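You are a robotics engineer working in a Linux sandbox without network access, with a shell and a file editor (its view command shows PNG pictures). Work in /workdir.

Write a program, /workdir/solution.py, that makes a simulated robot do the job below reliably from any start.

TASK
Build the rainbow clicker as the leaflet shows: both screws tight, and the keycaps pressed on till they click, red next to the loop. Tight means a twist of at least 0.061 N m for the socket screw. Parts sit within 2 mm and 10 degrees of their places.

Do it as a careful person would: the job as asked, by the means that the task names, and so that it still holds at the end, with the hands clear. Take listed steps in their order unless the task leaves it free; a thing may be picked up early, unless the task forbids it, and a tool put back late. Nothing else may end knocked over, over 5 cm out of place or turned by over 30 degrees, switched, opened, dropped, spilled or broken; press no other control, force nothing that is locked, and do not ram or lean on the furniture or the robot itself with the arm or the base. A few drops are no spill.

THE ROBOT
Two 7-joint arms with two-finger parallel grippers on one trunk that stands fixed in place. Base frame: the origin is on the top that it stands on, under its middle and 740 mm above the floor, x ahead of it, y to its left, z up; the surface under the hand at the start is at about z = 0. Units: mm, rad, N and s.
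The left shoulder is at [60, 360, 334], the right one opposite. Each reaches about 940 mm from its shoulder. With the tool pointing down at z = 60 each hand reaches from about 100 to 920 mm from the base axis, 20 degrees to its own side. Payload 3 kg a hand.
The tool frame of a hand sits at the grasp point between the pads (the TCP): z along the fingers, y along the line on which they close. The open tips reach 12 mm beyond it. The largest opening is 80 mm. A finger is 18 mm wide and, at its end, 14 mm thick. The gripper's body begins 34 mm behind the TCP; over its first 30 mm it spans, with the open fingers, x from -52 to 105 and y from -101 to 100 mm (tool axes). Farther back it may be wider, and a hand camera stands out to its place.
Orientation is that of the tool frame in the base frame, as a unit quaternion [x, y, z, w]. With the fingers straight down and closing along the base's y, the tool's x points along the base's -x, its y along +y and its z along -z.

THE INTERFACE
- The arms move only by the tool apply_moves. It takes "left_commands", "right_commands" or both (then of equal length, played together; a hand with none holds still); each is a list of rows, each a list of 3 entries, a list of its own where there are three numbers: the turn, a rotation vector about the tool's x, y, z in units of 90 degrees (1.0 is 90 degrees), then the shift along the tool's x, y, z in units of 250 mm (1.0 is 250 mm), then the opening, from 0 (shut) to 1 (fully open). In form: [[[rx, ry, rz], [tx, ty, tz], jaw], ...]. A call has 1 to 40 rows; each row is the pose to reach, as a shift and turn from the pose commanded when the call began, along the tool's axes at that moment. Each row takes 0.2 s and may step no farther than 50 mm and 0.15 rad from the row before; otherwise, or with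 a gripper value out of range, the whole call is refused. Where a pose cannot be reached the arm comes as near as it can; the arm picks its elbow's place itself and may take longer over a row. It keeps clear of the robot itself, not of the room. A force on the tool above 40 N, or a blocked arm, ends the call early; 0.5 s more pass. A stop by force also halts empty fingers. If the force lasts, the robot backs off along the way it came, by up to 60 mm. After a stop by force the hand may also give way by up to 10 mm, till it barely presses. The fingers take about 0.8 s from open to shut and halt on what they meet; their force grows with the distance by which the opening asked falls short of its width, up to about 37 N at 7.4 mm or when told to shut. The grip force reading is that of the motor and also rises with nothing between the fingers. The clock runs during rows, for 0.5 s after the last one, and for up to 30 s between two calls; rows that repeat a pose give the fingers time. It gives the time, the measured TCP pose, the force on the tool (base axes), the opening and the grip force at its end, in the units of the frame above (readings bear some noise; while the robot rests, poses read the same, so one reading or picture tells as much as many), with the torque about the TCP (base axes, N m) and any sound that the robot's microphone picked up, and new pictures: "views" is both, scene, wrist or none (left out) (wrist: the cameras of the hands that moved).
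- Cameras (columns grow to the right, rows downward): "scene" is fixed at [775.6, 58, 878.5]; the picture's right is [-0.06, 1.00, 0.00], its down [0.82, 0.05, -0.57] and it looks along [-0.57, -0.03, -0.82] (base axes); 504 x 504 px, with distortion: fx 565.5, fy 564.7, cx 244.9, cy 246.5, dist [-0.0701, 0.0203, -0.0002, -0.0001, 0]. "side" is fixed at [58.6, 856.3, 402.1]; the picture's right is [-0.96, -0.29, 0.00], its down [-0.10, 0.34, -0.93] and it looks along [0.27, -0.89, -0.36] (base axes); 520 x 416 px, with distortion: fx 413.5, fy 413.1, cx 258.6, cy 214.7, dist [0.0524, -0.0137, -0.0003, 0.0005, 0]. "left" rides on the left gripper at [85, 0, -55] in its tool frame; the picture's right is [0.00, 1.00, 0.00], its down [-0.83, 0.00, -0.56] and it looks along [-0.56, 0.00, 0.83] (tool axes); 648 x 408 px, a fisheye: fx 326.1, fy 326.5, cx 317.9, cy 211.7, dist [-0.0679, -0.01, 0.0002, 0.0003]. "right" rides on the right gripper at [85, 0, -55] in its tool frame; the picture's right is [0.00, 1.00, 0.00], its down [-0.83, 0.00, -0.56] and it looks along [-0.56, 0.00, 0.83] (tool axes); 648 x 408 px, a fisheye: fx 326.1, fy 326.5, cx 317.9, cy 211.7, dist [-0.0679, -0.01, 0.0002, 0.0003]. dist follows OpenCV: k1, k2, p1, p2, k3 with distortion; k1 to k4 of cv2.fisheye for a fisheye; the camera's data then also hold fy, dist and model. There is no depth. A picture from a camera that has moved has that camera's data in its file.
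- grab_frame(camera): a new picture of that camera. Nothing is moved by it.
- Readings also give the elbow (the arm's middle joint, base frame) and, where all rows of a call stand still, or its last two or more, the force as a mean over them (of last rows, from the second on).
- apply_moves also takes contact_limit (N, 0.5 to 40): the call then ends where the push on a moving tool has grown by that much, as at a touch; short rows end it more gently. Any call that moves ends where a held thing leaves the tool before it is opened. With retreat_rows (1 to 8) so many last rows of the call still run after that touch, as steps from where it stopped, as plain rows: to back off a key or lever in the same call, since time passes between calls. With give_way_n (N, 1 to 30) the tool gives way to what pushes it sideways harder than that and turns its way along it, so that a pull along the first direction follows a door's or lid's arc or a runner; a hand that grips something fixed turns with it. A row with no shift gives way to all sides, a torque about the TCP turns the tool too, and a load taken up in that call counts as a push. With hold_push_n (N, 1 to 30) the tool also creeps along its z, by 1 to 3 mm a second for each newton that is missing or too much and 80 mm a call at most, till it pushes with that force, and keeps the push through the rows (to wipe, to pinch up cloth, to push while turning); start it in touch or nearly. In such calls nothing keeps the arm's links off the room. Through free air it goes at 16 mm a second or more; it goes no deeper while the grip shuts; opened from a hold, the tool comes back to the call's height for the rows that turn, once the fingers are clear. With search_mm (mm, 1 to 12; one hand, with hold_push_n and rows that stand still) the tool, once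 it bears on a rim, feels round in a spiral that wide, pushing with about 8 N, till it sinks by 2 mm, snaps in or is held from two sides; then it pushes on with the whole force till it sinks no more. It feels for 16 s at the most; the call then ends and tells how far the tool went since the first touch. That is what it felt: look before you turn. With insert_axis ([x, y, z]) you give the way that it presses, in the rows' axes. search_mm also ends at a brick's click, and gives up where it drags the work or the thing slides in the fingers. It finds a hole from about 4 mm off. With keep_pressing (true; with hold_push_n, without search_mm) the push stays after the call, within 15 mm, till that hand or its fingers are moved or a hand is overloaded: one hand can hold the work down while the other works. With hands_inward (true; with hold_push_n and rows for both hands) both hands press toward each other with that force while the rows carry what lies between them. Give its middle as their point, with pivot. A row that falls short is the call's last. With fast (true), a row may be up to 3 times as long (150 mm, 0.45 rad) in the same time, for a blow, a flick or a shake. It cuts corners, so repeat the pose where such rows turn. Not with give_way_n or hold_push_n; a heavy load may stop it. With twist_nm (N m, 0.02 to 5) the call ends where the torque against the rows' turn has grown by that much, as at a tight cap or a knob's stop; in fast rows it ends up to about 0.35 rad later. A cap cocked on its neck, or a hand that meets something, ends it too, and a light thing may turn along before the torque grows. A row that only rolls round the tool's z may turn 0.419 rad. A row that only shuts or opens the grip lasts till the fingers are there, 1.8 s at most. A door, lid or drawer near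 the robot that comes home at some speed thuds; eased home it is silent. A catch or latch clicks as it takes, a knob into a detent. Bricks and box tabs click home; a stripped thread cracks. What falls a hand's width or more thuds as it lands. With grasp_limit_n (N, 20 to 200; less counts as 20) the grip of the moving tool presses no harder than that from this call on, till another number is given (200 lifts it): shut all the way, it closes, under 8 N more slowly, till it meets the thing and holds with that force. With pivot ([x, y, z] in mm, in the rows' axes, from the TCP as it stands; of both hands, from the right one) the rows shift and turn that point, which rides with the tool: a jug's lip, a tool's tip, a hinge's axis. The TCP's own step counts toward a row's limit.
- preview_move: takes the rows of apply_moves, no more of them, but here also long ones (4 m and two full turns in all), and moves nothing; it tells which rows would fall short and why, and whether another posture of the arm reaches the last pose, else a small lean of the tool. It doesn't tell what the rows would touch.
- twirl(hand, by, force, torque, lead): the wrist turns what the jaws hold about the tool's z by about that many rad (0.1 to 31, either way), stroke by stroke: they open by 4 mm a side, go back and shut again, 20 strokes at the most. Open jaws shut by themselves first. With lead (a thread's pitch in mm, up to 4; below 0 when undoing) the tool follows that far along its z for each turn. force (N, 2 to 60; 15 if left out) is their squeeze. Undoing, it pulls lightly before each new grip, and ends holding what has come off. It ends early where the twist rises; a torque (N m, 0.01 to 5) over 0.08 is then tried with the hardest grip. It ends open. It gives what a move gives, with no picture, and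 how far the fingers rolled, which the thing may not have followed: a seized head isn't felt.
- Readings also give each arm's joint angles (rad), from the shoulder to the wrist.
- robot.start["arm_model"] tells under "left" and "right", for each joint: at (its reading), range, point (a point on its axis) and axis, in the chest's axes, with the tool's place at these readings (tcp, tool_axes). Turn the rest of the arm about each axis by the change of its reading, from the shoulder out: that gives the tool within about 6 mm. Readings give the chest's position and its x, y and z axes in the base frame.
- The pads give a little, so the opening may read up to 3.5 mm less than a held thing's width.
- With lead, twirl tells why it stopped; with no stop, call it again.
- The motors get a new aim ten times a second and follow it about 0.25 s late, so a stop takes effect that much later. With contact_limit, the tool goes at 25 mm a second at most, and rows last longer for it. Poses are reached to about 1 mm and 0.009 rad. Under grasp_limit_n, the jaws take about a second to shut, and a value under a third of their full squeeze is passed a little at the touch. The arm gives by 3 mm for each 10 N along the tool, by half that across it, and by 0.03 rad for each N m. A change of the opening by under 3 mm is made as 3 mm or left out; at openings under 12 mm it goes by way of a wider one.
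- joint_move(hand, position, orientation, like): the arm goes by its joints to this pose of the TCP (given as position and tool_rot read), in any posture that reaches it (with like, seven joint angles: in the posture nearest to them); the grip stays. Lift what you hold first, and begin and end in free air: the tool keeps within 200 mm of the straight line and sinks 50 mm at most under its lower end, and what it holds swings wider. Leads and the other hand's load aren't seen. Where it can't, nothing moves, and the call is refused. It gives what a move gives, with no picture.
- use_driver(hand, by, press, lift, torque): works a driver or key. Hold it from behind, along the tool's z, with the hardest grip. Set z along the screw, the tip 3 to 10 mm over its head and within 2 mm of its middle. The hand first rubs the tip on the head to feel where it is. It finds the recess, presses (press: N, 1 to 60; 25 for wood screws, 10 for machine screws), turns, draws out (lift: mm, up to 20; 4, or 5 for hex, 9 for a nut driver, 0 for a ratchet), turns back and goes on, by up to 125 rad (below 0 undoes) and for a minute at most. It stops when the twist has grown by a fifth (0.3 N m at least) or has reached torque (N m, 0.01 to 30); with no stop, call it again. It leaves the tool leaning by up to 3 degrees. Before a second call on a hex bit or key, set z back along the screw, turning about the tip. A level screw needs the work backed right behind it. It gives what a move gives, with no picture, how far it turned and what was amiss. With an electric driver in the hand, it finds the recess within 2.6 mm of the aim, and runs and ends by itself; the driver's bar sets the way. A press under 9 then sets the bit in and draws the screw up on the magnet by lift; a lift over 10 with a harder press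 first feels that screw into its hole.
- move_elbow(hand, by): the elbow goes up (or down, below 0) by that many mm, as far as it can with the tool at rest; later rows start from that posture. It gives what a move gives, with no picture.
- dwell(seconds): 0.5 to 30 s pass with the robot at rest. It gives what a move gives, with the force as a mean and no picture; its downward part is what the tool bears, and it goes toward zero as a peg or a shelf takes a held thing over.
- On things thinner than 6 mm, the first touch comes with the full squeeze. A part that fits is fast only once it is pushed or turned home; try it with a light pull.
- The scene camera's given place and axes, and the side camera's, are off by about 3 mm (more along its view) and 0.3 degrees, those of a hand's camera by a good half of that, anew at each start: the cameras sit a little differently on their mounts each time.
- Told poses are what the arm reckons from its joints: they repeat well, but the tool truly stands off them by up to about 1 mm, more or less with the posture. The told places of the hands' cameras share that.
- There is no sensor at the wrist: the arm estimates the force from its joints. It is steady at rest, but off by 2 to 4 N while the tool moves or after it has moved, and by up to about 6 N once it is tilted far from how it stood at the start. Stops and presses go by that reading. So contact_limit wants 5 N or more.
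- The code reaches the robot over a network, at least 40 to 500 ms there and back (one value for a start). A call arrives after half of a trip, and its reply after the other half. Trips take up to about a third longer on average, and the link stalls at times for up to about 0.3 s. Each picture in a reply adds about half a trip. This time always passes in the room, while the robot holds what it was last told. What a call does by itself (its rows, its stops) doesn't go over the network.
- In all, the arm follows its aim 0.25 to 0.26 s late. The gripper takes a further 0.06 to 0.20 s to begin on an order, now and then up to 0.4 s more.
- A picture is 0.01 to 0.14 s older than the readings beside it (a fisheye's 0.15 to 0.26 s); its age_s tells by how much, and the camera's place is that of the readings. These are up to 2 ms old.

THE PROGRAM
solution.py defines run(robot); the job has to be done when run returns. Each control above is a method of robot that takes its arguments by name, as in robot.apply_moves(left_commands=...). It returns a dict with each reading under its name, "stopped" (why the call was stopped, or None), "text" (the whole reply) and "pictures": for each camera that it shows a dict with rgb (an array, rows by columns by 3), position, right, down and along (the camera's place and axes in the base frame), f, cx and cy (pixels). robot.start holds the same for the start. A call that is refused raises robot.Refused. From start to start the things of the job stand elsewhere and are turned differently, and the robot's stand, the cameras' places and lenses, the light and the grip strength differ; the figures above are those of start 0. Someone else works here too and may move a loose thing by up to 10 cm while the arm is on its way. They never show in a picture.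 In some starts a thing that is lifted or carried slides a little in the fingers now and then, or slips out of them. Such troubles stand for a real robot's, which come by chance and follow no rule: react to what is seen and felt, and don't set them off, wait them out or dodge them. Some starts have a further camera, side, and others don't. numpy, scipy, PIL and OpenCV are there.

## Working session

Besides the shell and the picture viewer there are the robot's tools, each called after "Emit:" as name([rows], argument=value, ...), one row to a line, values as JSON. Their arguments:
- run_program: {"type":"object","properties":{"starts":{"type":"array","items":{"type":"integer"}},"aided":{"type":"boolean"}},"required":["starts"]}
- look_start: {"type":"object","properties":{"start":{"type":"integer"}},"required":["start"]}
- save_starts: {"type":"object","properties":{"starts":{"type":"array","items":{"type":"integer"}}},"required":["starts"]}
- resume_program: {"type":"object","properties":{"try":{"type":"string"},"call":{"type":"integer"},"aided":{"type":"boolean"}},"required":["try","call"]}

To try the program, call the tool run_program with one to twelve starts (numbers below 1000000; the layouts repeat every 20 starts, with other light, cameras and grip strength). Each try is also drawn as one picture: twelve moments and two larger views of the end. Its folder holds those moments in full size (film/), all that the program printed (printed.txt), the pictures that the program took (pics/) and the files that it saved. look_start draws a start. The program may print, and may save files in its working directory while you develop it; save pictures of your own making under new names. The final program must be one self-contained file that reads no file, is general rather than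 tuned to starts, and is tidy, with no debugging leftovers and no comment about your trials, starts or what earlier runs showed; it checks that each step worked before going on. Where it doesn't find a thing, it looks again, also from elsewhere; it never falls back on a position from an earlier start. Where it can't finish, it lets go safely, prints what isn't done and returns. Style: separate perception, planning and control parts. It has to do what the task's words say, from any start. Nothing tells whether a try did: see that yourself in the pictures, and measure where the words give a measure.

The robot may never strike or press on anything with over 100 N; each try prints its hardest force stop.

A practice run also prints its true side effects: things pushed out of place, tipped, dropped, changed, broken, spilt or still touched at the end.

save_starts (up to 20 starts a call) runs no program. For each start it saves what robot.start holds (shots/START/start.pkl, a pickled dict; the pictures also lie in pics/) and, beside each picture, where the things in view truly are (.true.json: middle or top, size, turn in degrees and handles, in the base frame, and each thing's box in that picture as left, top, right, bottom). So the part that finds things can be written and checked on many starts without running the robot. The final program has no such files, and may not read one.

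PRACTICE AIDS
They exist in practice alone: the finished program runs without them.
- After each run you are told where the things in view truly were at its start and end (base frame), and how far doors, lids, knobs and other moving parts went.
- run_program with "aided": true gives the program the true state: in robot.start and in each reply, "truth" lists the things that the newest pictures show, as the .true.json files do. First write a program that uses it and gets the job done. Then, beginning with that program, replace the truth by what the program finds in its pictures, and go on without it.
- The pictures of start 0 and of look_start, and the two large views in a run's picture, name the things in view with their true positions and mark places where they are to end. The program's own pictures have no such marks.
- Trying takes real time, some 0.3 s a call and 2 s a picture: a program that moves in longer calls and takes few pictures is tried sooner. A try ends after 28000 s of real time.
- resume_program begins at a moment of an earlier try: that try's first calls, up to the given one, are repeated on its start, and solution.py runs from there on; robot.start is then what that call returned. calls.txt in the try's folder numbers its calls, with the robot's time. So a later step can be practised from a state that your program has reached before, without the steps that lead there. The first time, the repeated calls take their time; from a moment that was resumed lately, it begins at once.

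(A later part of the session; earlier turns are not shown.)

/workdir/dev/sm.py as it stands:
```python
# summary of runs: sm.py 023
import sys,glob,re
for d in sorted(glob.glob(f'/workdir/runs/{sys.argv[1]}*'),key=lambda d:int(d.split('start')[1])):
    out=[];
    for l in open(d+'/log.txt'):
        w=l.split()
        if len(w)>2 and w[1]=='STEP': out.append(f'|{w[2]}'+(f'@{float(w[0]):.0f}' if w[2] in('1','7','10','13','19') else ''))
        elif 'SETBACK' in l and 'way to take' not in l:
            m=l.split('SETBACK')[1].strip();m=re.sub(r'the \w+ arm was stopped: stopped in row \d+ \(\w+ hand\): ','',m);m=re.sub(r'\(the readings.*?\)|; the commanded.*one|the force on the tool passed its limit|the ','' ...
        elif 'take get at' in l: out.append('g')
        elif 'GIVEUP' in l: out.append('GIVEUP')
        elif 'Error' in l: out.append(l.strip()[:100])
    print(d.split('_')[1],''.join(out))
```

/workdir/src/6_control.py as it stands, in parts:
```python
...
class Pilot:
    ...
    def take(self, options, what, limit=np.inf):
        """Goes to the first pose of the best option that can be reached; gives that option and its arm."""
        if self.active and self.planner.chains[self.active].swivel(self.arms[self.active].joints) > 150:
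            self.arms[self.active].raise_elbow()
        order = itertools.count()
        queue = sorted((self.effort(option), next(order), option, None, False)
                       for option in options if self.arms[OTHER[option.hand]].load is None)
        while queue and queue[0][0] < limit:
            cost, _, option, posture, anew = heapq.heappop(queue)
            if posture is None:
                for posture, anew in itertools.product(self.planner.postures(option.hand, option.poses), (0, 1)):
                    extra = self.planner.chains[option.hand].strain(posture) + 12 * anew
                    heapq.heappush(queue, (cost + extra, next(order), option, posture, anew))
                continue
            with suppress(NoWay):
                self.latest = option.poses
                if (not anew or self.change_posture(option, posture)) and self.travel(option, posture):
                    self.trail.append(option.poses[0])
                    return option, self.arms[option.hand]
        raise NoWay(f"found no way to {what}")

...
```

Emit:
run_program(starts=[100,101,102,103,104,106,108,109,110,114,115,73], aided=true)

```text
start 100: the program ran to its end; ended at 2418 s after 1374 calls; force stops 15, the hardest at 497 N; side effects: none; picture: runs/049_start100/film.png
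truly, at the start (base frame, mm): key switch middle [167.0, 190.0, -1.0], turned 40.0 degrees; key switch middle [200.0, 234.0, 9.0], turned 102.0 degrees; key switch middle [284.0, 280.0, 9.0], turned -49.0 degrees; key switch middle [480.0, 0.0, 1.0], turned -30.0 degrees; key switch middle [438.0, 57.0, 9.0], turned -90.0 degrees; key switch middle [205.0, 395.0, 1.0], turned 9.0 degrees; top plate middle [362.0, 36.0, 12.0], turned -85.0 degrees; keycap middle [354.0, -165.0, 6.0], turned -75.0 degrees; keycap middle [164.0, -239.0, -2.0], turned 135.0 degrees; keycap middle [382.0, -122.0, 6.0], turned 134.0 degrees; keycap middle [310.0, -105.0, 6.0], turned 29.0 degrees; keycap middle [358.0, -210.0, 6.0], turned -68.0 degrees; keycap middle [224.0, -198.0, 4.0], turned -34.0 degrees; socket screw middle [378.0, 210.0, 3.0], turned -95.0 degrees; socket screw middle [403.0, 140.0, 3.0], turned -94.0 degrees; clicker leaflet middle [617.0, 146.0, 124.0], turned -87.0 degrees
truly, at the end (base frame, mm): key switch middle [275.0, -10.0, 20.0], turned 95.0 degrees; key switch middle [270.0, 42.0, 20.0], turned 95.0 degrees; key switch middle [266.0, 94.0, 20.0], turned -85.0 degrees; key switch middle [367.0, 28.0, 6.0], turned -179.0 degrees; key switch middle [268.0, 68.0, 20.0], turned 5.0 degrees; key switch middle [273.0, 16.0, 20.0], turned -85.0 degrees; top plate middle [314.0, 33.0, 8.0], turned -85.0 degrees; keycap middle [354.0, -165.0, 6.0], turned -75.0 degrees; keycap middle [164.0, -239.0, -2.0], turned 135.0 degrees; keycap middle [381.0, -122.0, 6.0], turned 134.0 degrees; keycap middle [310.0, -105.0, 6.0], turned 29.0 degrees; keycap middle [358.0, -210.0, 6.0], turned -68.0 degrees; keycap middle [223.0, -198.0, 4.0], turned -33.0 degrees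; socket screw middle [263.0, 122.0, 24.0], turned -18.0 degrees; socket screw middle [263.0, 122.0, 38.0], turned 85.0 degrees; hex screwdriver middle [427.0, -194.0, 52.0], turned -85.0 degrees
GIVEUP 6
GIVEUP 7
GIVEUP 8
CRASH SystemExit()

start 101: the program ran to its end; ended at 2877 s after 1731 calls; force stops 4, the hardest at 84 N; side effects: tee pile was pushed out of place; picture: runs/049_start101/film.png
truly, at the start (base frame, mm): key switch middle [174.0, 74.0, 4.0], turned -131.0 degrees; key switch middle [125.0, 240.0, 4.0], turned -46.0 degrees; key switch middle [285.0, 281.0, 1.0], turned -85.0 degrees; key switch middle [405.0, -86.0, 12.0], turned -108.0 degrees; key switch middle [312.0, 118.0, 12.0], turned -81.0 degrees; key switch middle [240.0, 215.0, 12.0], turned 101.0 degrees; top plate middle [338.0, -17.0, 15.0], turned -93.0 degrees; keycap middle [302.0, -215.0, 9.0], turned -83.0 degrees; keycap middle [155.0, -286.0, 1.0], turned 3.0 degrees; keycap middle [305.0, -170.0, 9.0], turned -90.0 degrees; keycap middle [76.0, -53.0, 1.0], turned -117.0 degrees; keycap middle [300.0, -260.0, 9.0], turned -76.0 degrees; keycap middle [257.0, -236.0, 9.0], turned 173.0 degrees; socket screw middle [402.0, 126.0, 6.0], turned -102.0 degrees; socket screw middle [380.0, 95.0, 6.0], turned -68.0 degrees; clicker leaflet middle [581.0, 72.0, 127.0], turned -98.0 degrees
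truly, at the end (base frame, mm): key switch middle [246.0, -52.0, 23.0], turned 87.0 degrees; key switch middle [244.0, -78.0, 23.0], turned -93.0 degrees; key switch middle [247.0, -26.0, 23.0], turned 177.0 degrees; key switch middle [252.0, 52.0, 23.0], turned 177.0 degrees; key switch middle [250.0, 26.0, 23.0], turned -3.0 degrees; key switch middle [249.0, 0.0, 23.0], turned 177.0 degrees; top plate middle [296.0, -14.0, 10.0], turned -93.0 degrees; keycap middle [302.0, -215.0, 9.0], turned -83.0 degrees; keycap middle [155.0, -286.0, 1.0], turned 3.0 degrees; keycap middle [305.0, -170.0, 9.0], turned -90.0 degrees; keycap middle [76.0, -53.0, 1.0], turned -117.0 degrees; keycap middle [300.0, -260.0, 9.0], turned -76.0 degrees; keycap middle [257.0, -236.0, 9.0], turned 173.0 degrees; socket screw middle [253.0, 79.0, 41.0], turned -29.0 degrees; socket screw middle [253.0, 81.0, 27.0], turned 96.0 degrees; clicker case middle [248.0, -5.0, 11.0], turned -93.0 degrees
GIVEUP 7
GIVEUP 8
GIVEUP 9
CRASH SystemExit()

start 102: the program ran to its end; ended at 2271 s after 1281 calls; force stops 0; side effects: none; picture: runs/049_start102/film.png
truly, at the start (base frame, mm): key switch middle [175.0, 190.0, 6.0], turned -114.0 degrees; key switch middle [304.0, 190.0, 6.0], turned 92.0 degrees; key switch middle [191.0, 51.0, 14.0], turned -11.0 degrees; key switch middle [388.0, 66.0, 14.0], turned -24.0 degrees; key switch middle [383.0, -74.0, 14.0], turned 68.0 degrees; key switch middle [49.0, 98.0, 6.0], turned 150.0 degrees; top plate middle [342.0, -128.0, 16.0], turned -85.0 degrees; keycap middle [362.0, -315.0, 11.0], turned -133.0 degrees; keycap middle [196.0, -377.0, 3.0], turned -39.0 degrees; keycap middle [346.0, -275.0, 11.0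], turned -158.0 degrees; keycap middle [275.0, -289.0, 11.0], turned -103.0 degrees; keycap middle [356.0, -404.0, 8.0], turned 6.0 degrees; keycap middle [214.0, -314.0, 11.0], turned -115.0 degrees; socket screw middle [439.0, 76.0, 0.0], turned 56.0 degrees; socket screw middle [410.0, 27.0, 7.0], turned -146.0 degrees; clicker leaflet middle [587.0, -101.0, 129.0], turned -86.0 degrees
truly, at the end (base frame, mm): key switch middle [257.0, -199.0, 25.0], turned -176.0 degrees; key switch middle [251.0, -122.0, 25.0], turned -176.0 degrees; key switch middle [255.0, -174.0, 25.0], turned 4.0 degrees; key switch middle [247.0, -70.0, 25.0], turned -86.0 degrees; key switch middle [249.0, -96.0, 25.0], turned 4.0 degrees; key switch middle [253.0, -148.0, 25.0], turned -176.0 degrees; top plate middle [252.0, -135.0, 24.0], turned -86.0 degrees; keycap middle [247.0, -70.0, 37.0], turned -176.0 degrees; keycap middle [249.0, -96.0, 37.0], turned 4.0 degrees; keycap middle [251.0, -122.0, 37.0], turned -175.0 degrees; keycap middle [253.0, -148.0, 37.0], turned -86.0 degrees; keycap middle [255.0, -174.0, 37.0], turned -86.0 degrees; keycap middle [257.0, -199.0, 37.0], turned -86.0 degrees; socket screw middle [259.0, -229.0, 24.0], turned 128.0 degrees; socket screw middle [245.0, -41.0, 24.0], turned -129.0 degrees; hex screwdriver middle [405.0, -358.0, 57.0], turned -146.0 degrees
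The clicker is built.

start 103: the program ran to its end; ended at 2034 s after 1221 calls; force stops 0; side effects: none; picture: runs/049_start103/film.png
truly, at the start (base frame, mm): key switch middle [270.0, 170.0, 9.0], turned 34.0 degrees; key switch middle [237.0, 123.0, 9.0], turned -41.0 degrees; key switch middle [166.0, 235.0, 1.0], turned 146.0 degrees; key switch middle [444.0, -240.0, 9.0], turned -31.0 degrees; key switch middle [341.0, 130.0, 9.0], turned -85.0 degrees; key switch middle [198.0, 56.0, 1.0], turned -11.0 degrees; top plate middle [374.0, -89.0, 12.0], turned -84.0 degrees; keycap middle [369.0, -290.0, 6.0], turned -74.0 degrees; keycap middle [292.0, -372.0, 5.0], turned -139.0 degrees; keycap middle [364.0, -246.0, 6.0], turned -81.0 degrees; keycap middle [302.0, -224.0, 6.0], turned -88.0 degrees; keycap middle [397.0, -348.0, 6.0], turned -55.0 degrees; keycap middle [239.0, -326.0, 3.0], turned 82.0 degrees; socket screw middle [457.0, 137.0, -5.0], turned 136.0 degrees; socket screw middle [417.0, 27.0, 3.0], turned -107.0 degrees; clicker leaflet middle [623.0, -152.0, 124.0], turned -81.0 degrees
truly, at the end (base frame, mm): key switch middle [278.0, -35.0, 20.0], turned 96.0 degrees; key switch middle [286.0, -112.0, 20.0], turned -84.0 degrees; key switch middle [291.0, -164.0, 20.0], turned 96.0 degrees; key switch middle [289.0, -138.0, 20.0], turned -174.0 degrees; key switch middle [283.0, -87.0, 20.0], turned 5.0 degrees; key switch middle [281.0, -61.0, 20.0], turned 6.0 degrees; top plate middle [284.0, -100.0, 20.0], turned -84.0 degrees; keycap middle [278.0, -35.0, 33.0], turned -84.0 degrees; keycap middle [281.0, -61.0, 33.0], turned -174.0 degrees; keycap middle [283.0, -87.0, 33.0], turned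 -85.0 degrees; keycap middle [286.0, -112.0, 33.0], turned -84.0 degrees; keycap middle [289.0, -138.0, 33.0], turned -85.0 degrees; keycap middle [291.0, -164.0, 33.0], turned 6.0 degrees; socket screw middle [294.0, -193.0, 19.0], turned 173.0 degrees; socket screw middle [276.0, -6.0, 19.0], turned -159.0 degrees; hex screwdriver middle [442.0, -321.0, 52.0], turned 124.0 degrees
The clicker is built.

start 104: the program ran to its end; ended at 2319 s after 1288 calls; force stops 0; side effects: none; picture: runs/049_start104/film.png
truly, at the start (base frame, mm): key switch middle [240.0, 237.0, 8.0], turned 133.0 degrees; key switch middle [193.0, 62.0, 8.0], turned 33.0 degrees; key switch middle [349.0, 229.0, 8.0], turned -126.0 degrees; key switch middle [428.0, -57.0, 16.0], turned 13.0 degrees; key switch middle [455.0, 152.0, 16.0], turned -108.0 degrees; key switch middle [240.0, 312.0, 8.0], turned 173.0 degrees; top plate middle [350.0, -62.0, 18.0], turned -96.0 degrees; keycap middle [305.0, -258.0, 13.0], turned -86.0 degrees; keycap middle [93.0, -168.0, 5.0], turned -97.0 degrees; keycap middle [310.0, -213.0, 13.0], turned -93.0 degrees; keycap middle [255.0, -208.0, 13.0], turned -114.0 degrees; keycap middle [304.0, -336.0, 10.0], turned 168.0 degrees; keycap middle [211.0, -255.0, 13.0], turned 148.0 degrees; socket screw middle [422.0, 142.0, 10.0], turned -160.0 degrees; socket screw middle [436.0, 27.0, 10.0], turned -94.0 degrees; hex screwdriver middle [371.0, -300.0, 59.0], turned -96.0 degrees
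truly, at the end (base frame, mm): key switch middle [257.0, -40.0, 27.0], turned 175.0 degrees; key switch middle [254.0, -66.0, 27.0], turned -5.0 degrees; key switch middle [259.0, -14.0, 27.0], turned -95.0 degrees; key switch middle [261.0, 12.0, 27.0], turned 85.0 degrees; key switch middle [252.0, -92.0, 27.0], turned -95.0 degrees; key switch middle [250.0, -118.0, 27.0], turned -95.0 degrees; top plate middle [255.0, -53.0, 27.0], turned -95.0 degrees; keycap middle [261.0, 12.0, 39.0], turned -95.0 degrees; keycap middle [259.0, -14.0, 39.0], turned -95.0 degrees; keycap middle [257.0, -40.0, 39.0], turned 174.0 degrees; keycap middle [254.0, -66.0, 39.0], turned -96.0 degrees; keycap middle [252.0, -92.0, 39.0], turned 85.0 degrees; keycap middle [250.0, -118.0, 39.0], turned 175.0 degrees; socket screw middle [248.0, -148.0, 32.0], turned 45.0 degrees; socket screw middle [264.0, 40.0, 26.0], turned -73.0 degrees; folded yellow t-shirt middle [421.0, -513.0, 38.0], turned -95.0 degrees
GIVEUP 11
GIVEUP 12
GIVEUP 19
CRASH SystemExit()

start 106: the program ran to its end; ended at 2332 s after 1580 calls; force stops 16, the hardest at 341 N; side effects: tee pile was pushed out of place; picture: runs/049_start106/film.png
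truly, at the start (base frame, mm): key switch middle [178.0, 142.0, 8.0], turned 112.0 degrees; key switch middle [73.0, 182.0, 0.0], turned -125.0 degrees; key switch middle [278.0, 334.0, 0.0], turned 46.0 degrees; key switch middle [369.0, -47.0, 8.0], turned 149.0 degrees; key switch middle [381.0, -139.0, 0.0], turned 124.0 degrees; key switch middle [264.0, 263.0, 0.0], turned -68.0 degrees; top plate middle [287.0, -25.0, 11.0], turned -97.0 degrees; keycap middle [240.0, -221.0, 5.0], turned -87.0 degrees; keycap middle [141.0, -257.0, 5.0], turned 52.0 degrees; keycap middle [245.0, -176.0, 5.0], turned -94.0 degrees; keycap middle [89.0, -155.0, -3.0], turned -74.0 degrees; keycap middle [234.0, -266.0, 5.0], turned -80.0 degrees; keycap middle [185.0, -215.0, 5.0], turned -108.0 degrees; socket screw middle [341.0, 152.0, 2.0], turned -76.0 degrees; socket screw middle [356.0, 77.0, 2.0], turned -52.0 degrees; clicker leaflet middle [554.0, 14.0, 123.0], turned -95.0 degrees
truly, at the end (base frame, mm): key switch middle [203.0, -2.0, 19.0], turned 173.0 degrees; key switch middle [206.0, 24.0, 19.0], turned -97.0 degrees; key switch middle [196.0, -54.0, 19.0], turned 83.0 degrees; key switch middle [535.0, -190.0, 1.0], turned 67.0 degrees; key switch middle [199.0, -28.0, 19.0], turned 173.0 degrees; key switch middle [210.0, 50.0, 19.0], turned -8.0 degrees; top plate middle [256.0, -20.0, 7.0], turned -97.0 degrees; keycap middle [241.0, -221.0, 5.0], turned -87.0 degrees; keycap middle [142.0, -256.0, 5.0], turned 52.0 degrees; keycap middle [246.0, -176.0, 5.0], turned -94.0 degrees; keycap middle [89.0, -155.0, -3.0], turned -74.0 degrees; keycap middle [235.0, -265.0, 5.0], turned -80.0 degrees; keycap middle [186.0, -214.0, 5.0], turned -108.0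 degrees; socket screw middle [213.0, 78.0, 37.0], turned -159.0 degrees; socket screw middle [213.0, 78.0, 23.0], turned -49.0 degrees; folded yellow t-shirt middle [375.0, -480.0, 9.0], turned -103.0 degrees
GIVEUP 6
GIVEUP 7
GIVEUP 8
CRASH SystemExit()

start 108: the program ran to its end; ended at 2475 s after 1606 calls; force stops 18, the hardest at 83 N; side effects: none; picture: runs/049_start108/film.png
truly, at the start (base frame, mm): key switch middle [233.0, 154.0, 12.0], turned -14.0 degrees; key switch middle [234.0, 373.0, 4.0], turned 122.0 degrees; key switch middle [254.0, 261.0, 12.0], turned 86.0 degrees; key switch middle [442.0, -34.0, 12.0], turned -94.0 degrees; key switch middle [423.0, 106.0, 12.0], turned 152.0 degrees; key switch middle [271.0, 213.0, 12.0], turned 87.0 degrees; top plate middle [360.0, 48.0, 14.0], turned -93.0 degrees; keycap middle [325.0, -129.0, 9.0], turned 141.0 degrees; keycap middle [189.0, -209.0, 6.0], turned -94.0 degrees; keycap middle [341.0, -91.0, 9.0], turned 87.0 degrees; keycap middle [253.0, -79.0, 9.0], turned -23.0 degrees; keycap middle [342.0, -208.0, 9.0], turned -36.0 degrees; keycap middle [194.0, -125.0, 6.0], turned 168.0 degrees; socket screw middle [530.0, 253.0, -2.0], turned 73.0 degrees; socket screw middle [483.0, 228.0, -2.0], turned -120.0 degrees; clicker leaflet middle [588.0, -30.0, 127.0], turned -93.0 degrees
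truly, at the end (base frame, mm): key switch middle [276.0, 100.0, 23.0], turned 87.0 degrees; key switch middle [273.0, 48.0, 23.0], turned 177.0 degrees; key switch middle [270.0, -4.0, 23.0], turned 177.0 degrees; key switch middle [271.0, 22.0, 23.0], turned -3.0 degrees; key switch middle [274.0, 74.0, 23.0], turned 87.0 degrees; key switch middle [277.0, 126.0, 23.0], turned 177.0 degrees; top plate middle [274.0, 61.0, 22.0], turned -93.0 degrees; keycap middle [277.0, 126.0, 35.0], turned 177.0 degrees; keycap middle [276.0, 100.0, 35.0], turned -3.0 degrees; keycap middle [274.0, 74.0, 35.0], turned -3.0 degrees; keycap middle [273.0, 48.0, 35.0], turned -4.0 degrees; keycap middle [271.0, 22.0, 35.0], turned -3.0 degrees; keycap middle [270.0, -4.0, 35.0], turned -93.0 degrees; socket screw middle [268.0, -33.0, 22.0], turned -51.0 degrees; socket screw middle [278.0, 155.0, 22.0], turned -51.0 degrees; yellow t-shirt middle [483.0, 479.0, 27.0], its own corners (two of the hem, then the upper outer ends) [[486.0, 413.0, -5.0], [484.0, 462.0, -5.0], [585.0, 507.0, -5.0], [408.0, 429.0, -5.0]], the middle of its top edge [501.0, 557.0, -4.0], 19% lying open
The clicker is built.

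start 109: the program ran to its end; ended at 2908 s after 1396 calls; force stops 1, the hardest at 40 N; side effects: none; picture: runs/049_start109/film.png
truly, at the start (base frame, mm): key switch middle [210.0, 134.0, 8.0], turned 1.0 degrees; key switch middle [148.0, 272.0, 0.0], turned -83.0 degrees; key switch middle [252.0, 196.0, 8.0], turned -45.0 degrees; key switch middle [454.0, 217.0, 0.0], turned 3.0 degrees; key switch middle [417.0, 48.0, 8.0], turned 102.0 degrees; key switch middle [219.0, 187.0, 8.0], turned 101.0 degrees; top plate middle [343.0, 21.0, 11.0], turned -91.0 degrees; keycap middle [316.0, -179.0, 5.0], turned -81.0 degrees; keycap middle [237.0, -266.0, -3.0], turned -54.0 degrees; keycap middle [316.0, -134.0, 5.0], turned -88.0 degrees; keycap middle [229.0, -137.0, 5.0], turned 156.0 degrees; keycap middle [306.0, -242.0, 5.0], turned -141.0 degrees; keycap middle [172.0, -152.0, -3.0], turned -25.0 degrees; socket screw middle [360.0, 211.0, 2.0], turned 105.0 degrees; socket screw middle [420.0, 171.0, 2.0], turned 136.0 degrees; hex screwdriver middle [385.0, -214.0, 51.0], turned -91.0 degrees
truly, at the end (base frame, mm): key switch middle [258.0, 33.0, 19.0], turned 88.0 degrees; key switch middle [256.0, -19.0, 19.0], turned -92.0 degrees; key switch middle [259.0, 85.0, 19.0], turned -1.0 degrees; key switch middle [257.0, 8.0, 19.0], turned -92.0 degrees; key switch middle [259.0, 59.0, 19.0], turned 178.0 degrees; key switch middle [256.0, -45.0, 19.0], turned -92.0 degrees; top plate middle [290.0, 20.0, 11.0], turned -92.0 degrees; keycap middle [318.0, -180.0, 5.0], turned -81.0 degrees; keycap middle [237.0, -266.0, -3.0], turned -54.0 degrees; keycap middle [319.0, -135.0, 5.0], turned -88.0 degrees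; keycap middle [232.0, -138.0, 5.0], turned 155.0 degrees; keycap middle [308.0, -244.0, 5.0], turned -141.0 degrees; keycap middle [172.0, -152.0, -3.0], turned -25.0 degrees; socket screw middle [260.0, 114.0, 23.0], turned -71.0 degrees; socket screw middle [255.0, -74.0, 23.0], turned 34.0 degrees; yellow t-shirt middle [448.0, 457.0, 24.0], its own corners (two of the hem, then the upper outer ends) [[453.0, 391.0, -8.0], [449.0, 440.0, -8.0], [548.0, 489.0, -8.0], [374.0, 404.0, -8.0]], the middle of its top edge [462.0, 535.0, -8.0], 19% lying open
GIVEUP 7
GIVEUP 8
GIVEUP 9
CRASH SystemExit()

start 110: the program ran to its end; ended at 2957 s after 1526 calls; force stops 0; side effects: none; picture: runs/049_start110/film.png
truly, at the start (base frame, mm): key switch middle [166.0, 164.0, 10.0], turned 50.0 degrees; key switch middle [169.0, 309.0, 7.0], turned -73.0 degrees; key switch middle [196.0, 362.0, 7.0], turned -121.0 degrees; key switch middle [438.0, 31.0, 7.0], turned 154.0 degrees; key switch middle [433.0, 114.0, 7.0], turned 127.0 degrees; key switch middle [149.0, 259.0, 4.0], turned -135.0 degrees; top plate middle [336.0, 38.0, 18.0], turned -86.0 degrees; keycap middle [324.0, -164.0, 12.0], turned -76.0 degrees; keycap middle [248.0, -230.0, 12.0], turned -76.0 degrees; keycap middle [321.0, -119.0, 12.0], turned -83.0 degrees; keycap middle [222.0, -152.0, 12.0], turned -74.0 degrees; keycap middle [336.0, -238.0, 10.0], turned -160.0 degrees; keycap middle [132.0, -121.0, 4.0], turned -162.0 degrees; socket screw middle [327.0, 257.0, 9.0], turned 167.0 degrees; socket screw middle [423.0, 177.0, 5.0], turned 10.0 degrees; clicker leaflet middle [563.0, 112.0, 130.0], turned -88.0 degrees
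truly, at the end (base frame, mm): key switch middle [242.0, 97.0, 26.0], turned -86.0 degrees; key switch middle [250.0, -6.0, 26.0], turned -86.0 degrees; key switch middle [246.0, 45.0, 26.0], turned -86.0 degrees; key switch middle [244.0, 71.0, 26.0], turned -176.0 degrees; key switch middle [248.0, 20.0, 26.0], turned 4.0 degrees; key switch middle [251.0, -32.0, 26.0], turned 4.0 degrees; top plate middle [246.0, 33.0, 26.0], turned 94.0 degrees; keycap middle [242.0, 97.0, 39.0], turned -86.0 degrees; keycap middle [244.0, 71.0, 39.0], turned -86.0 degrees; keycap middle [246.0, 45.0, 39.0], turned -176.0 degrees; keycap middle [248.0, 20.0, 39.0], turned 93.0 degrees; keycap middle [250.0, -6.0, 39.0], turned 94.0 degrees; keycap middle [251.0, -32.0, 39.0], turned -176.0 degrees; socket screw middle [240.0, 126.0, 26.0], turned -96.0 degrees; socket screw middle [457.0, 174.0, 6.0], turned -11.0 degrees; yellow t-shirt middle [405.0, 480.0, 31.0], its own corners (two of the hem, then the upper outer ends) [[416.0, 416.0, -1.0], [408.0, 463.0, -1.0], [502.0, 521.0, -1.0], [336.0, 422.0, -1.0]], the middle of its top edge [412.0, 560.0, -1.0], 19% lying open
GIVEUP 9
GIVEUP 11
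The clicker is built.

start 114: the program ran to its end; ended at 1908 s after 1025 calls; force stops 0; side effects: clicker driver is still touched; picture: runs/049_start114/film.png
truly, at the start (base frame, mm): key switch middle [123.0, 144.0, 3.0], turned -127.0 degrees; key switch middle [181.0, 210.0, 11.0], turned 112.0 degrees; key switch middle [173.0, 260.0, 11.0], turned -117.0 degrees; key switch middle [382.0, 139.0, 11.0], turned 177.0 degrees; key switch middle [428.0, 191.0, 3.0], turned 170.0 degrees; key switch middle [160.0, 159.0, 3.0], turned -3.0 degrees; top plate middle [329.0, 32.0, 14.0], turned -87.0 degrees; keycap middle [314.0, -169.0, 8.0], turned -77.0 degrees; keycap middle [258.0, -245.0, 7.0], turned -32.0 degrees; keycap middle [312.0, -124.0, 8.0], turned -84.0 degrees; keycap middle [175.0, -124.0, 4.0], turned -161.0 degrees; keycap middle [316.0, -214.0, 8.0], turned -70.0 degrees; keycap middle [259.0, -172.0, 8.0], turned -98.0 degrees; socket screw middle [329.0, 206.0, 5.0], turned -61.0 degrees; socket screw middle [433.0, 130.0, -3.0], turned -178.0 degrees; clicker leaflet middle [576.0, -25.0, 126.0], turned -87.0 degrees
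truly, at the end (base frame, mm): key switch middle [242.0, -37.0, 22.0], turned -88.0 degrees; key switch middle [239.0, 15.0, 22.0], turned 92.0 degrees; key switch middle [241.0, -11.0, 22.0], turned -88.0 degrees; key switch middle [236.0, 93.0, 22.0], turned 2.0 degrees; key switch middle [238.0, 41.0, 22.0], turned -178.0 degrees; key switch middle [237.0, 67.0, 22.0], turned 2.0 degrees; top plate middle [238.0, 27.0, 22.0], turned -88.0 degrees; keycap middle [314.0, -169.0, 8.0], turned -77.0 degrees; keycap middle [258.0, -246.0, 7.0], turned -31.0 degrees; keycap middle [304.0, -125.0, 8.0], turned -71.0 degrees; keycap middle [173.0, -125.0, 4.0], turned -163.0 degrees; keycap middle [316.0, -214.0, 8.0], turned -70.0 degrees; keycap middle [259.0, -172.0, 8.0], turned -98.0 degrees; socket screw middle [235.0, 122.0, 22.0], turned -153.0 degrees; socket screw middle [275.0, 23.0, 5.0], turned -105.0 degrees; hex screwdriver middle [234.0, 120.0, 107.0], turned 135.0 degrees
GIVEUP 7
GIVEUP 9
GIVEUP 11
CRASH SystemExit()

start 115: the program ran to its end; ended at 3476 s after 2205 calls; force stops 1, the hardest at 48 N; side effects: none; picture: runs/049_start115/film.png
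truly, at the start (base frame, mm): key switch middle [291.0, 308.0, 9.0], turned 35.0 degrees; key switch middle [222.0, 155.0, 17.0], turned -122.0 degrees; key switch middle [129.0, 213.0, 9.0], turned -174.0 degrees; key switch middle [319.0, 224.0, 17.0], turned 130.0 degrees; key switch middle [431.0, 43.0, 17.0], turned -82.0 degrees; key switch middle [233.0, 212.0, 17.0], turned -67.0 degrees; top plate middle [352.0, 1.0, 19.0], turned -91.0 degrees; keycap middle [325.0, -199.0, 14.0], turned -81.0 degrees; keycap middle [233.0, -242.0, 14.0], turned 176.0 degrees; keycap middle [325.0, -154.0, 14.0], turned -88.0 degrees; keycap middle [255.0, -128.0, 14.0], turned 179.0 degrees; keycap middle [383.0, -285.0, 6.0], turned 90.0 degrees; keycap middle [206.0, -202.0, 14.0], turned 71.0 degrees; socket screw middle [377.0, 190.0, 11.0], turned -64.0 degrees; socket screw middle [462.0, 136.0, 3.0], turned 63.0 degrees; hex screwdriver middle [394.0, -235.0, 60.0], turned -91.0 degrees
truly, at the end (base frame, mm): key switch middle [264.0, -41.0, 28.0], turned 90.0 degrees; key switch middle [264.0, 37.0, 28.0], turned -90.0 degrees; key switch middle [153.0, -323.0, 9.0], turned 80.0 degrees; key switch middle [264.0, -15.0, 28.0], turned 180.0 degrees; key switch middle [265.0, 62.0, 28.0], turned 0.0 degrees; key switch middle [264.0, 10.0, 28.0], turned 0.0 degrees; top plate middle [264.0, -3.0, 28.0], turned -91.0 degrees; keycap middle [265.0, 62.0, 40.0], turned -90.0 degrees; keycap middle [264.0, 37.0, 40.0], turned 90.0 degrees; keycap middle [264.0, 10.0, 40.0], turned 180.0 degrees; keycap middle [264.0, -15.0, 40.0], turned 180.0 degrees; keycap middle [264.0, -41.0, 40.0], turned -90.0 degrees; keycap middle [263.0, -68.0, 37.0], turned 0.0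 degrees; socket screw middle [265.0, 92.0, 27.0], turned -80.0 degrees; socket screw middle [264.0, -96.0, 27.0], turned 139.0 degrees; folded yellow t-shirt middle [465.0, -443.0, 39.0], turned -88.0 degrees
GIVEUP 6
GIVEUP 18
The clicker is built.

start 73: the program ran to its end; ended at 3071 s after 2068 calls; force stops 1, the hardest at 47 N; side effects: none; picture: runs/049_start73/film.png
truly, at the start (base frame, mm): key switch middle [254.0, 100.0, 3.0], turned -122.0 degrees; key switch middle [283.0, 136.0, 3.0], turned 168.0 degrees; key switch middle [68.0, -97.0, 3.0], turned 9.0 degrees; key switch middle [389.0, -191.0, 11.0], turned -88.0 degrees; key switch middle [422.0, -253.0, 11.0], turned -126.0 degrees; key switch middle [104.0, 112.0, 3.0], turned 23.0 degrees; top plate middle [334.0, -187.0, 14.0], turned -89.0 degrees; keycap middle [310.0, -387.0, 8.0], turned -79.0 degrees; keycap middle [177.0, -413.0, 5.0], turned -103.0 degrees; keycap middle [310.0, -342.0, 8.0], turned -86.0 degrees; keycap middle [221.0, -332.0, 8.0], turned -23.0 degrees; keycap middle [311.0, -432.0, 8.0], turned -72.0 degrees; keycap middle [270.0, -387.0, 8.0], turned 110.0 degrees; socket screw middle [450.0, -6.0, -3.0], turned -40.0 degrees; socket screw middle [410.0, -94.0, 5.0], turned -110.0 degrees; hex screwdriver middle [381.0, -421.0, 54.0], turned -89.0 degrees
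truly, at the end (base frame, mm): key switch middle [242.0, -122.0, 22.0], turned -89.0 degrees; key switch middle [243.0, -200.0, 22.0], turned -179.0 degrees; key switch middle [243.0, -226.0, 22.0], turned 0.0 degrees; key switch middle [243.0, -148.0, 22.0], turned -179.0 degrees; key switch middle [243.0, -174.0, 22.0], turned -179.0 degrees; key switch middle [244.0, -253.0, 22.0], turned 91.0 degrees; top plate middle [243.0, -188.0, 22.0], turned -90.0 degrees; keycap middle [242.0, -122.0, 35.0], turned -179.0 degrees; keycap middle [243.0, -148.0, 35.0], turned -179.0 degrees; keycap middle [243.0, -174.0, 35.0], turned -180.0 degrees; keycap middle [243.0, -200.0, 35.0], turned -89.0 degrees; keycap middle [243.0, -226.0, 35.0], turned 0.0 degrees; keycap middle [244.0, -253.0, 35.0], turned 91.0 degrees; socket screw middle [244.0, -281.0, 25.0], turned -85.0 degrees; socket screw middle [242.0, -93.0, 22.0], turned 87.0 degrees; hex screwdriver middle [379.0, -422.0, 54.0], turned -86.0 degrees
GIVEUP 11
The clicker is built.
```

```bash
cd /workdir; python dev/sm.py 049 | sed -E 's/found no way/NW/g; s/\+{4,}/+*/g; s/; commanded pose[^]]*//g; s/(left|right) arm was stopped: stopped in row [0-9]* \([a-z ]*\): //g; s/force on tool passed its limit at/F/g; s/ \(readings are from after stop\)//g; s/force on tool changed by as much as was asked/touch/g' | cut -c1-520
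```

```text
start73 |0|1@161|2|3|4|5|6|7@476[CHAOS v50]|8g[CHAOS v66]|9g|10@811[CHAOS v87]|11[key misses screw v98]+[cannot find screwdriver v178]GIVEUP|12gg[held thing left tool v292]g+g|13@2415|14g[touch]g|15|16|17|18|19@3035|20
start100 |0|1@116|2|3[CHAOS v30]|4|5g|6[ at 102 N  v107][ at 303 N  v110][ at 48 N  v113][ at 149 N  v128][ at 144 N  v131][ at 241 N  v134][ at 146 N  v151][ at 40 N  v154][ at 122 N  v173][ at 169 N  v176][ at 263 N  v179][ at 497 N  v182][ at 66 N  v185][ at 61 N  v188]GIVEUP|7@1416[right arm fell short v193][CHAOS v194][neither hand can bring top plate to its place v198]+*GIVEUP|8g[screw does not sit in its place v211]g[touch]+g[CHAOS v253]+[ at 50 N  v302]GIVEUPif _S['t'] - _S.get('begun', 1e9) > 900: raise Ti
start101 |0|1@94|2|3|4[CHAOS v35]gg|5g|6g|7@624[CHAOS v67]GIVEUP|8g[CHAOS v90][screw does not sit in its place v99]g+[ at 49 N  v188]gGIVEUP|9g[ at 40 N  v236]g[missed screw v244]g[touch]g+[NW to see screw v297][ at 84 N  v300][NW to park v346][right arm cannot get out of way v346]+*GIVEUP
start102 |0|1@126|2|3g|4[CHAOS v38]|5|6|7@553[CHAOS v58]|8g|9g[CHAOS v84]g|10@1064[CHAOS v114]g|11|12|13@1664|14g|15|16|17g[CHAOS v167]|18g|19@2246|20
start103 |0|1@105|2|3|4|5[CHAOS v40]|6|7@510[CHAOS v53]|8g|9g|10@833|11|12[CHAOS v94]g|13@1307[touch]|14g|15|16g[held thing left tool v138]|17g|18g|19@2009|20
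start104 |0|1@91|2|3|4|5|6|7@358[CHAOS v50]|8|9g[CHAOS v67]g[held thing left tool v71][case is not where it was v79]|10@650|11[CHAOS v91][NW to get at screwdriver v116]+++[cannot get at screwdriver v116]+*GIVEUP|12[NW to get at screwdriver v130]+++[cannot get at screwdriver v130]+*GIVEUP|13@1562|14|15|16|17g|18|19@1999[NW to get at screwdriver v179]+++[cannot get at screwdriver v179]+*GIVEUP
start106 |0|1@96|2[CHAOS v25]|3|4|5|6gg[held thing left tool v57]g+[ at 76 N  v114][ at 341 N  v119][ at 40 N  v142][ at 84 N  v186][ at 118 N  v189][ at 111 N  v192][ at 106 N  v195][ at 86 N  v200]GIVEUP|7@1320[CHAOS v208]GIVEUP|8g[screw does not sit in its place v237][touch]++g[case is not where it was v282]+[ at 71 N  v307][ at 131 N  v310][ at 127 N  v313][ at 248 N  v316][ at 70 N  v319][ at 180 N  v322][ at 69 N  v328][ at 46 N  v331]GIVEUP
start108 |0|1@99|2|3[held thing left tool v30]|4|5|6|7@535[CHAOS v71]|8g|9g|10@874|11[key misses screw v109][screwdriver has swung in fingers v110][screwdriver does not go in v111][case is not where it was v116]|12|13@1528g[CHAOS v129]gg[held thing left tool v137]ggg+ggggg[cannot get red keycap to lie well v167]|14g[orange keycap is no longer where it was v177]|15|16|17g|18g|19@2454|20
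start109 |0|1@122|2|3|4[CHAOS v35]g[held thing left tool v42]|5g[held thing left tool v65]g|6ggg[held thing left tool v129]|7@1272[CHAOS v137][neither hand can bring top plate to its place v141]+*GIVEUP|8g[held thing left tool v145][screw does not sit in its place v154][touch][case is not where it was v171][CHAOS v178]g+++g+GIVEUP|9[case is not where it was v231][screw has slid in fingers v235][screw does not sit in its place v244][NW to park v255][right arm cannot get out of way v255]+*GIVEUP
start110 |0|1@119ggggg[cannot get switch to lie well v34]ggggg+gggg|2g|3g|4g|5g|6g[CHAOS v105]ggg|7@1658[CHAOS v128]|8g[CHAOS v139]|9[NW to park v178][right arm cannot get out of way v178]+*GIVEUP|10@2219|11GIVEUPValueError: not enough values to unpack (expected 1, got 0)|12|13@2463|14|15|16[green keycap has slid in fingers v205]|17g|18|19@2929|20
start114 |0|1@120|2[CHAOS v25]|3|4|5g|6gg|7@692[CHAOS v68][held thing left tool v73][neither hand can bring top plate to its place v73]+*GIVEUP|8[case is not where it was v78][cannot find case v81][CHAOS v85]|9g[case is not where it was v101][held thing left tool v103][cannot find case v106]g+++GIVEUP|10@1292[CHAOS v125]g[case is not where it was v142][cannot find case v145]+|11GIVEUPValueError: not enough values to unpack (expected 1, got 0)ValueError: not enough values to unpack (expected 1, got 0)
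start115 |0|1@110|2|3|4|5[left arm was stopped: stopped (left hand): held thing left tool v44]|6[NW to get at switch v88]+++[cannot get at switch v88]+*GIVEUP|7@896[CHAOS v108]|8g|9g|10@1196[CHAOS v141][held thing left tool v144]g|11|12|13@1730[CHAOS v165]ggggg[cannot get red keycap to lie well v182]ggg[touch]+g|14|15|16|17g|18[purple keycap does not click v236]+*GIVEUP|19@3453|20
```

```bash
cd /workdir && ls && wc -l src/*.py dev/hooks.py dev/chaos.py
```

```text
__pycache__
build.sh
dev
dump.py
pics
runs
shots
solution.py
src
start0
   161 src/0_geometry.py
   352 src/1_perception.py
   149 src/2_scene.py
   299 src/3_parts.py
   478 src/4_planning.py
   285 src/5_handling.py
   293 src/6_control.py
   191 src/7_job.py
   449 src/8_steps.py
   163 dev/hooks.py
    21 dev/chaos.py
  2841 total
```

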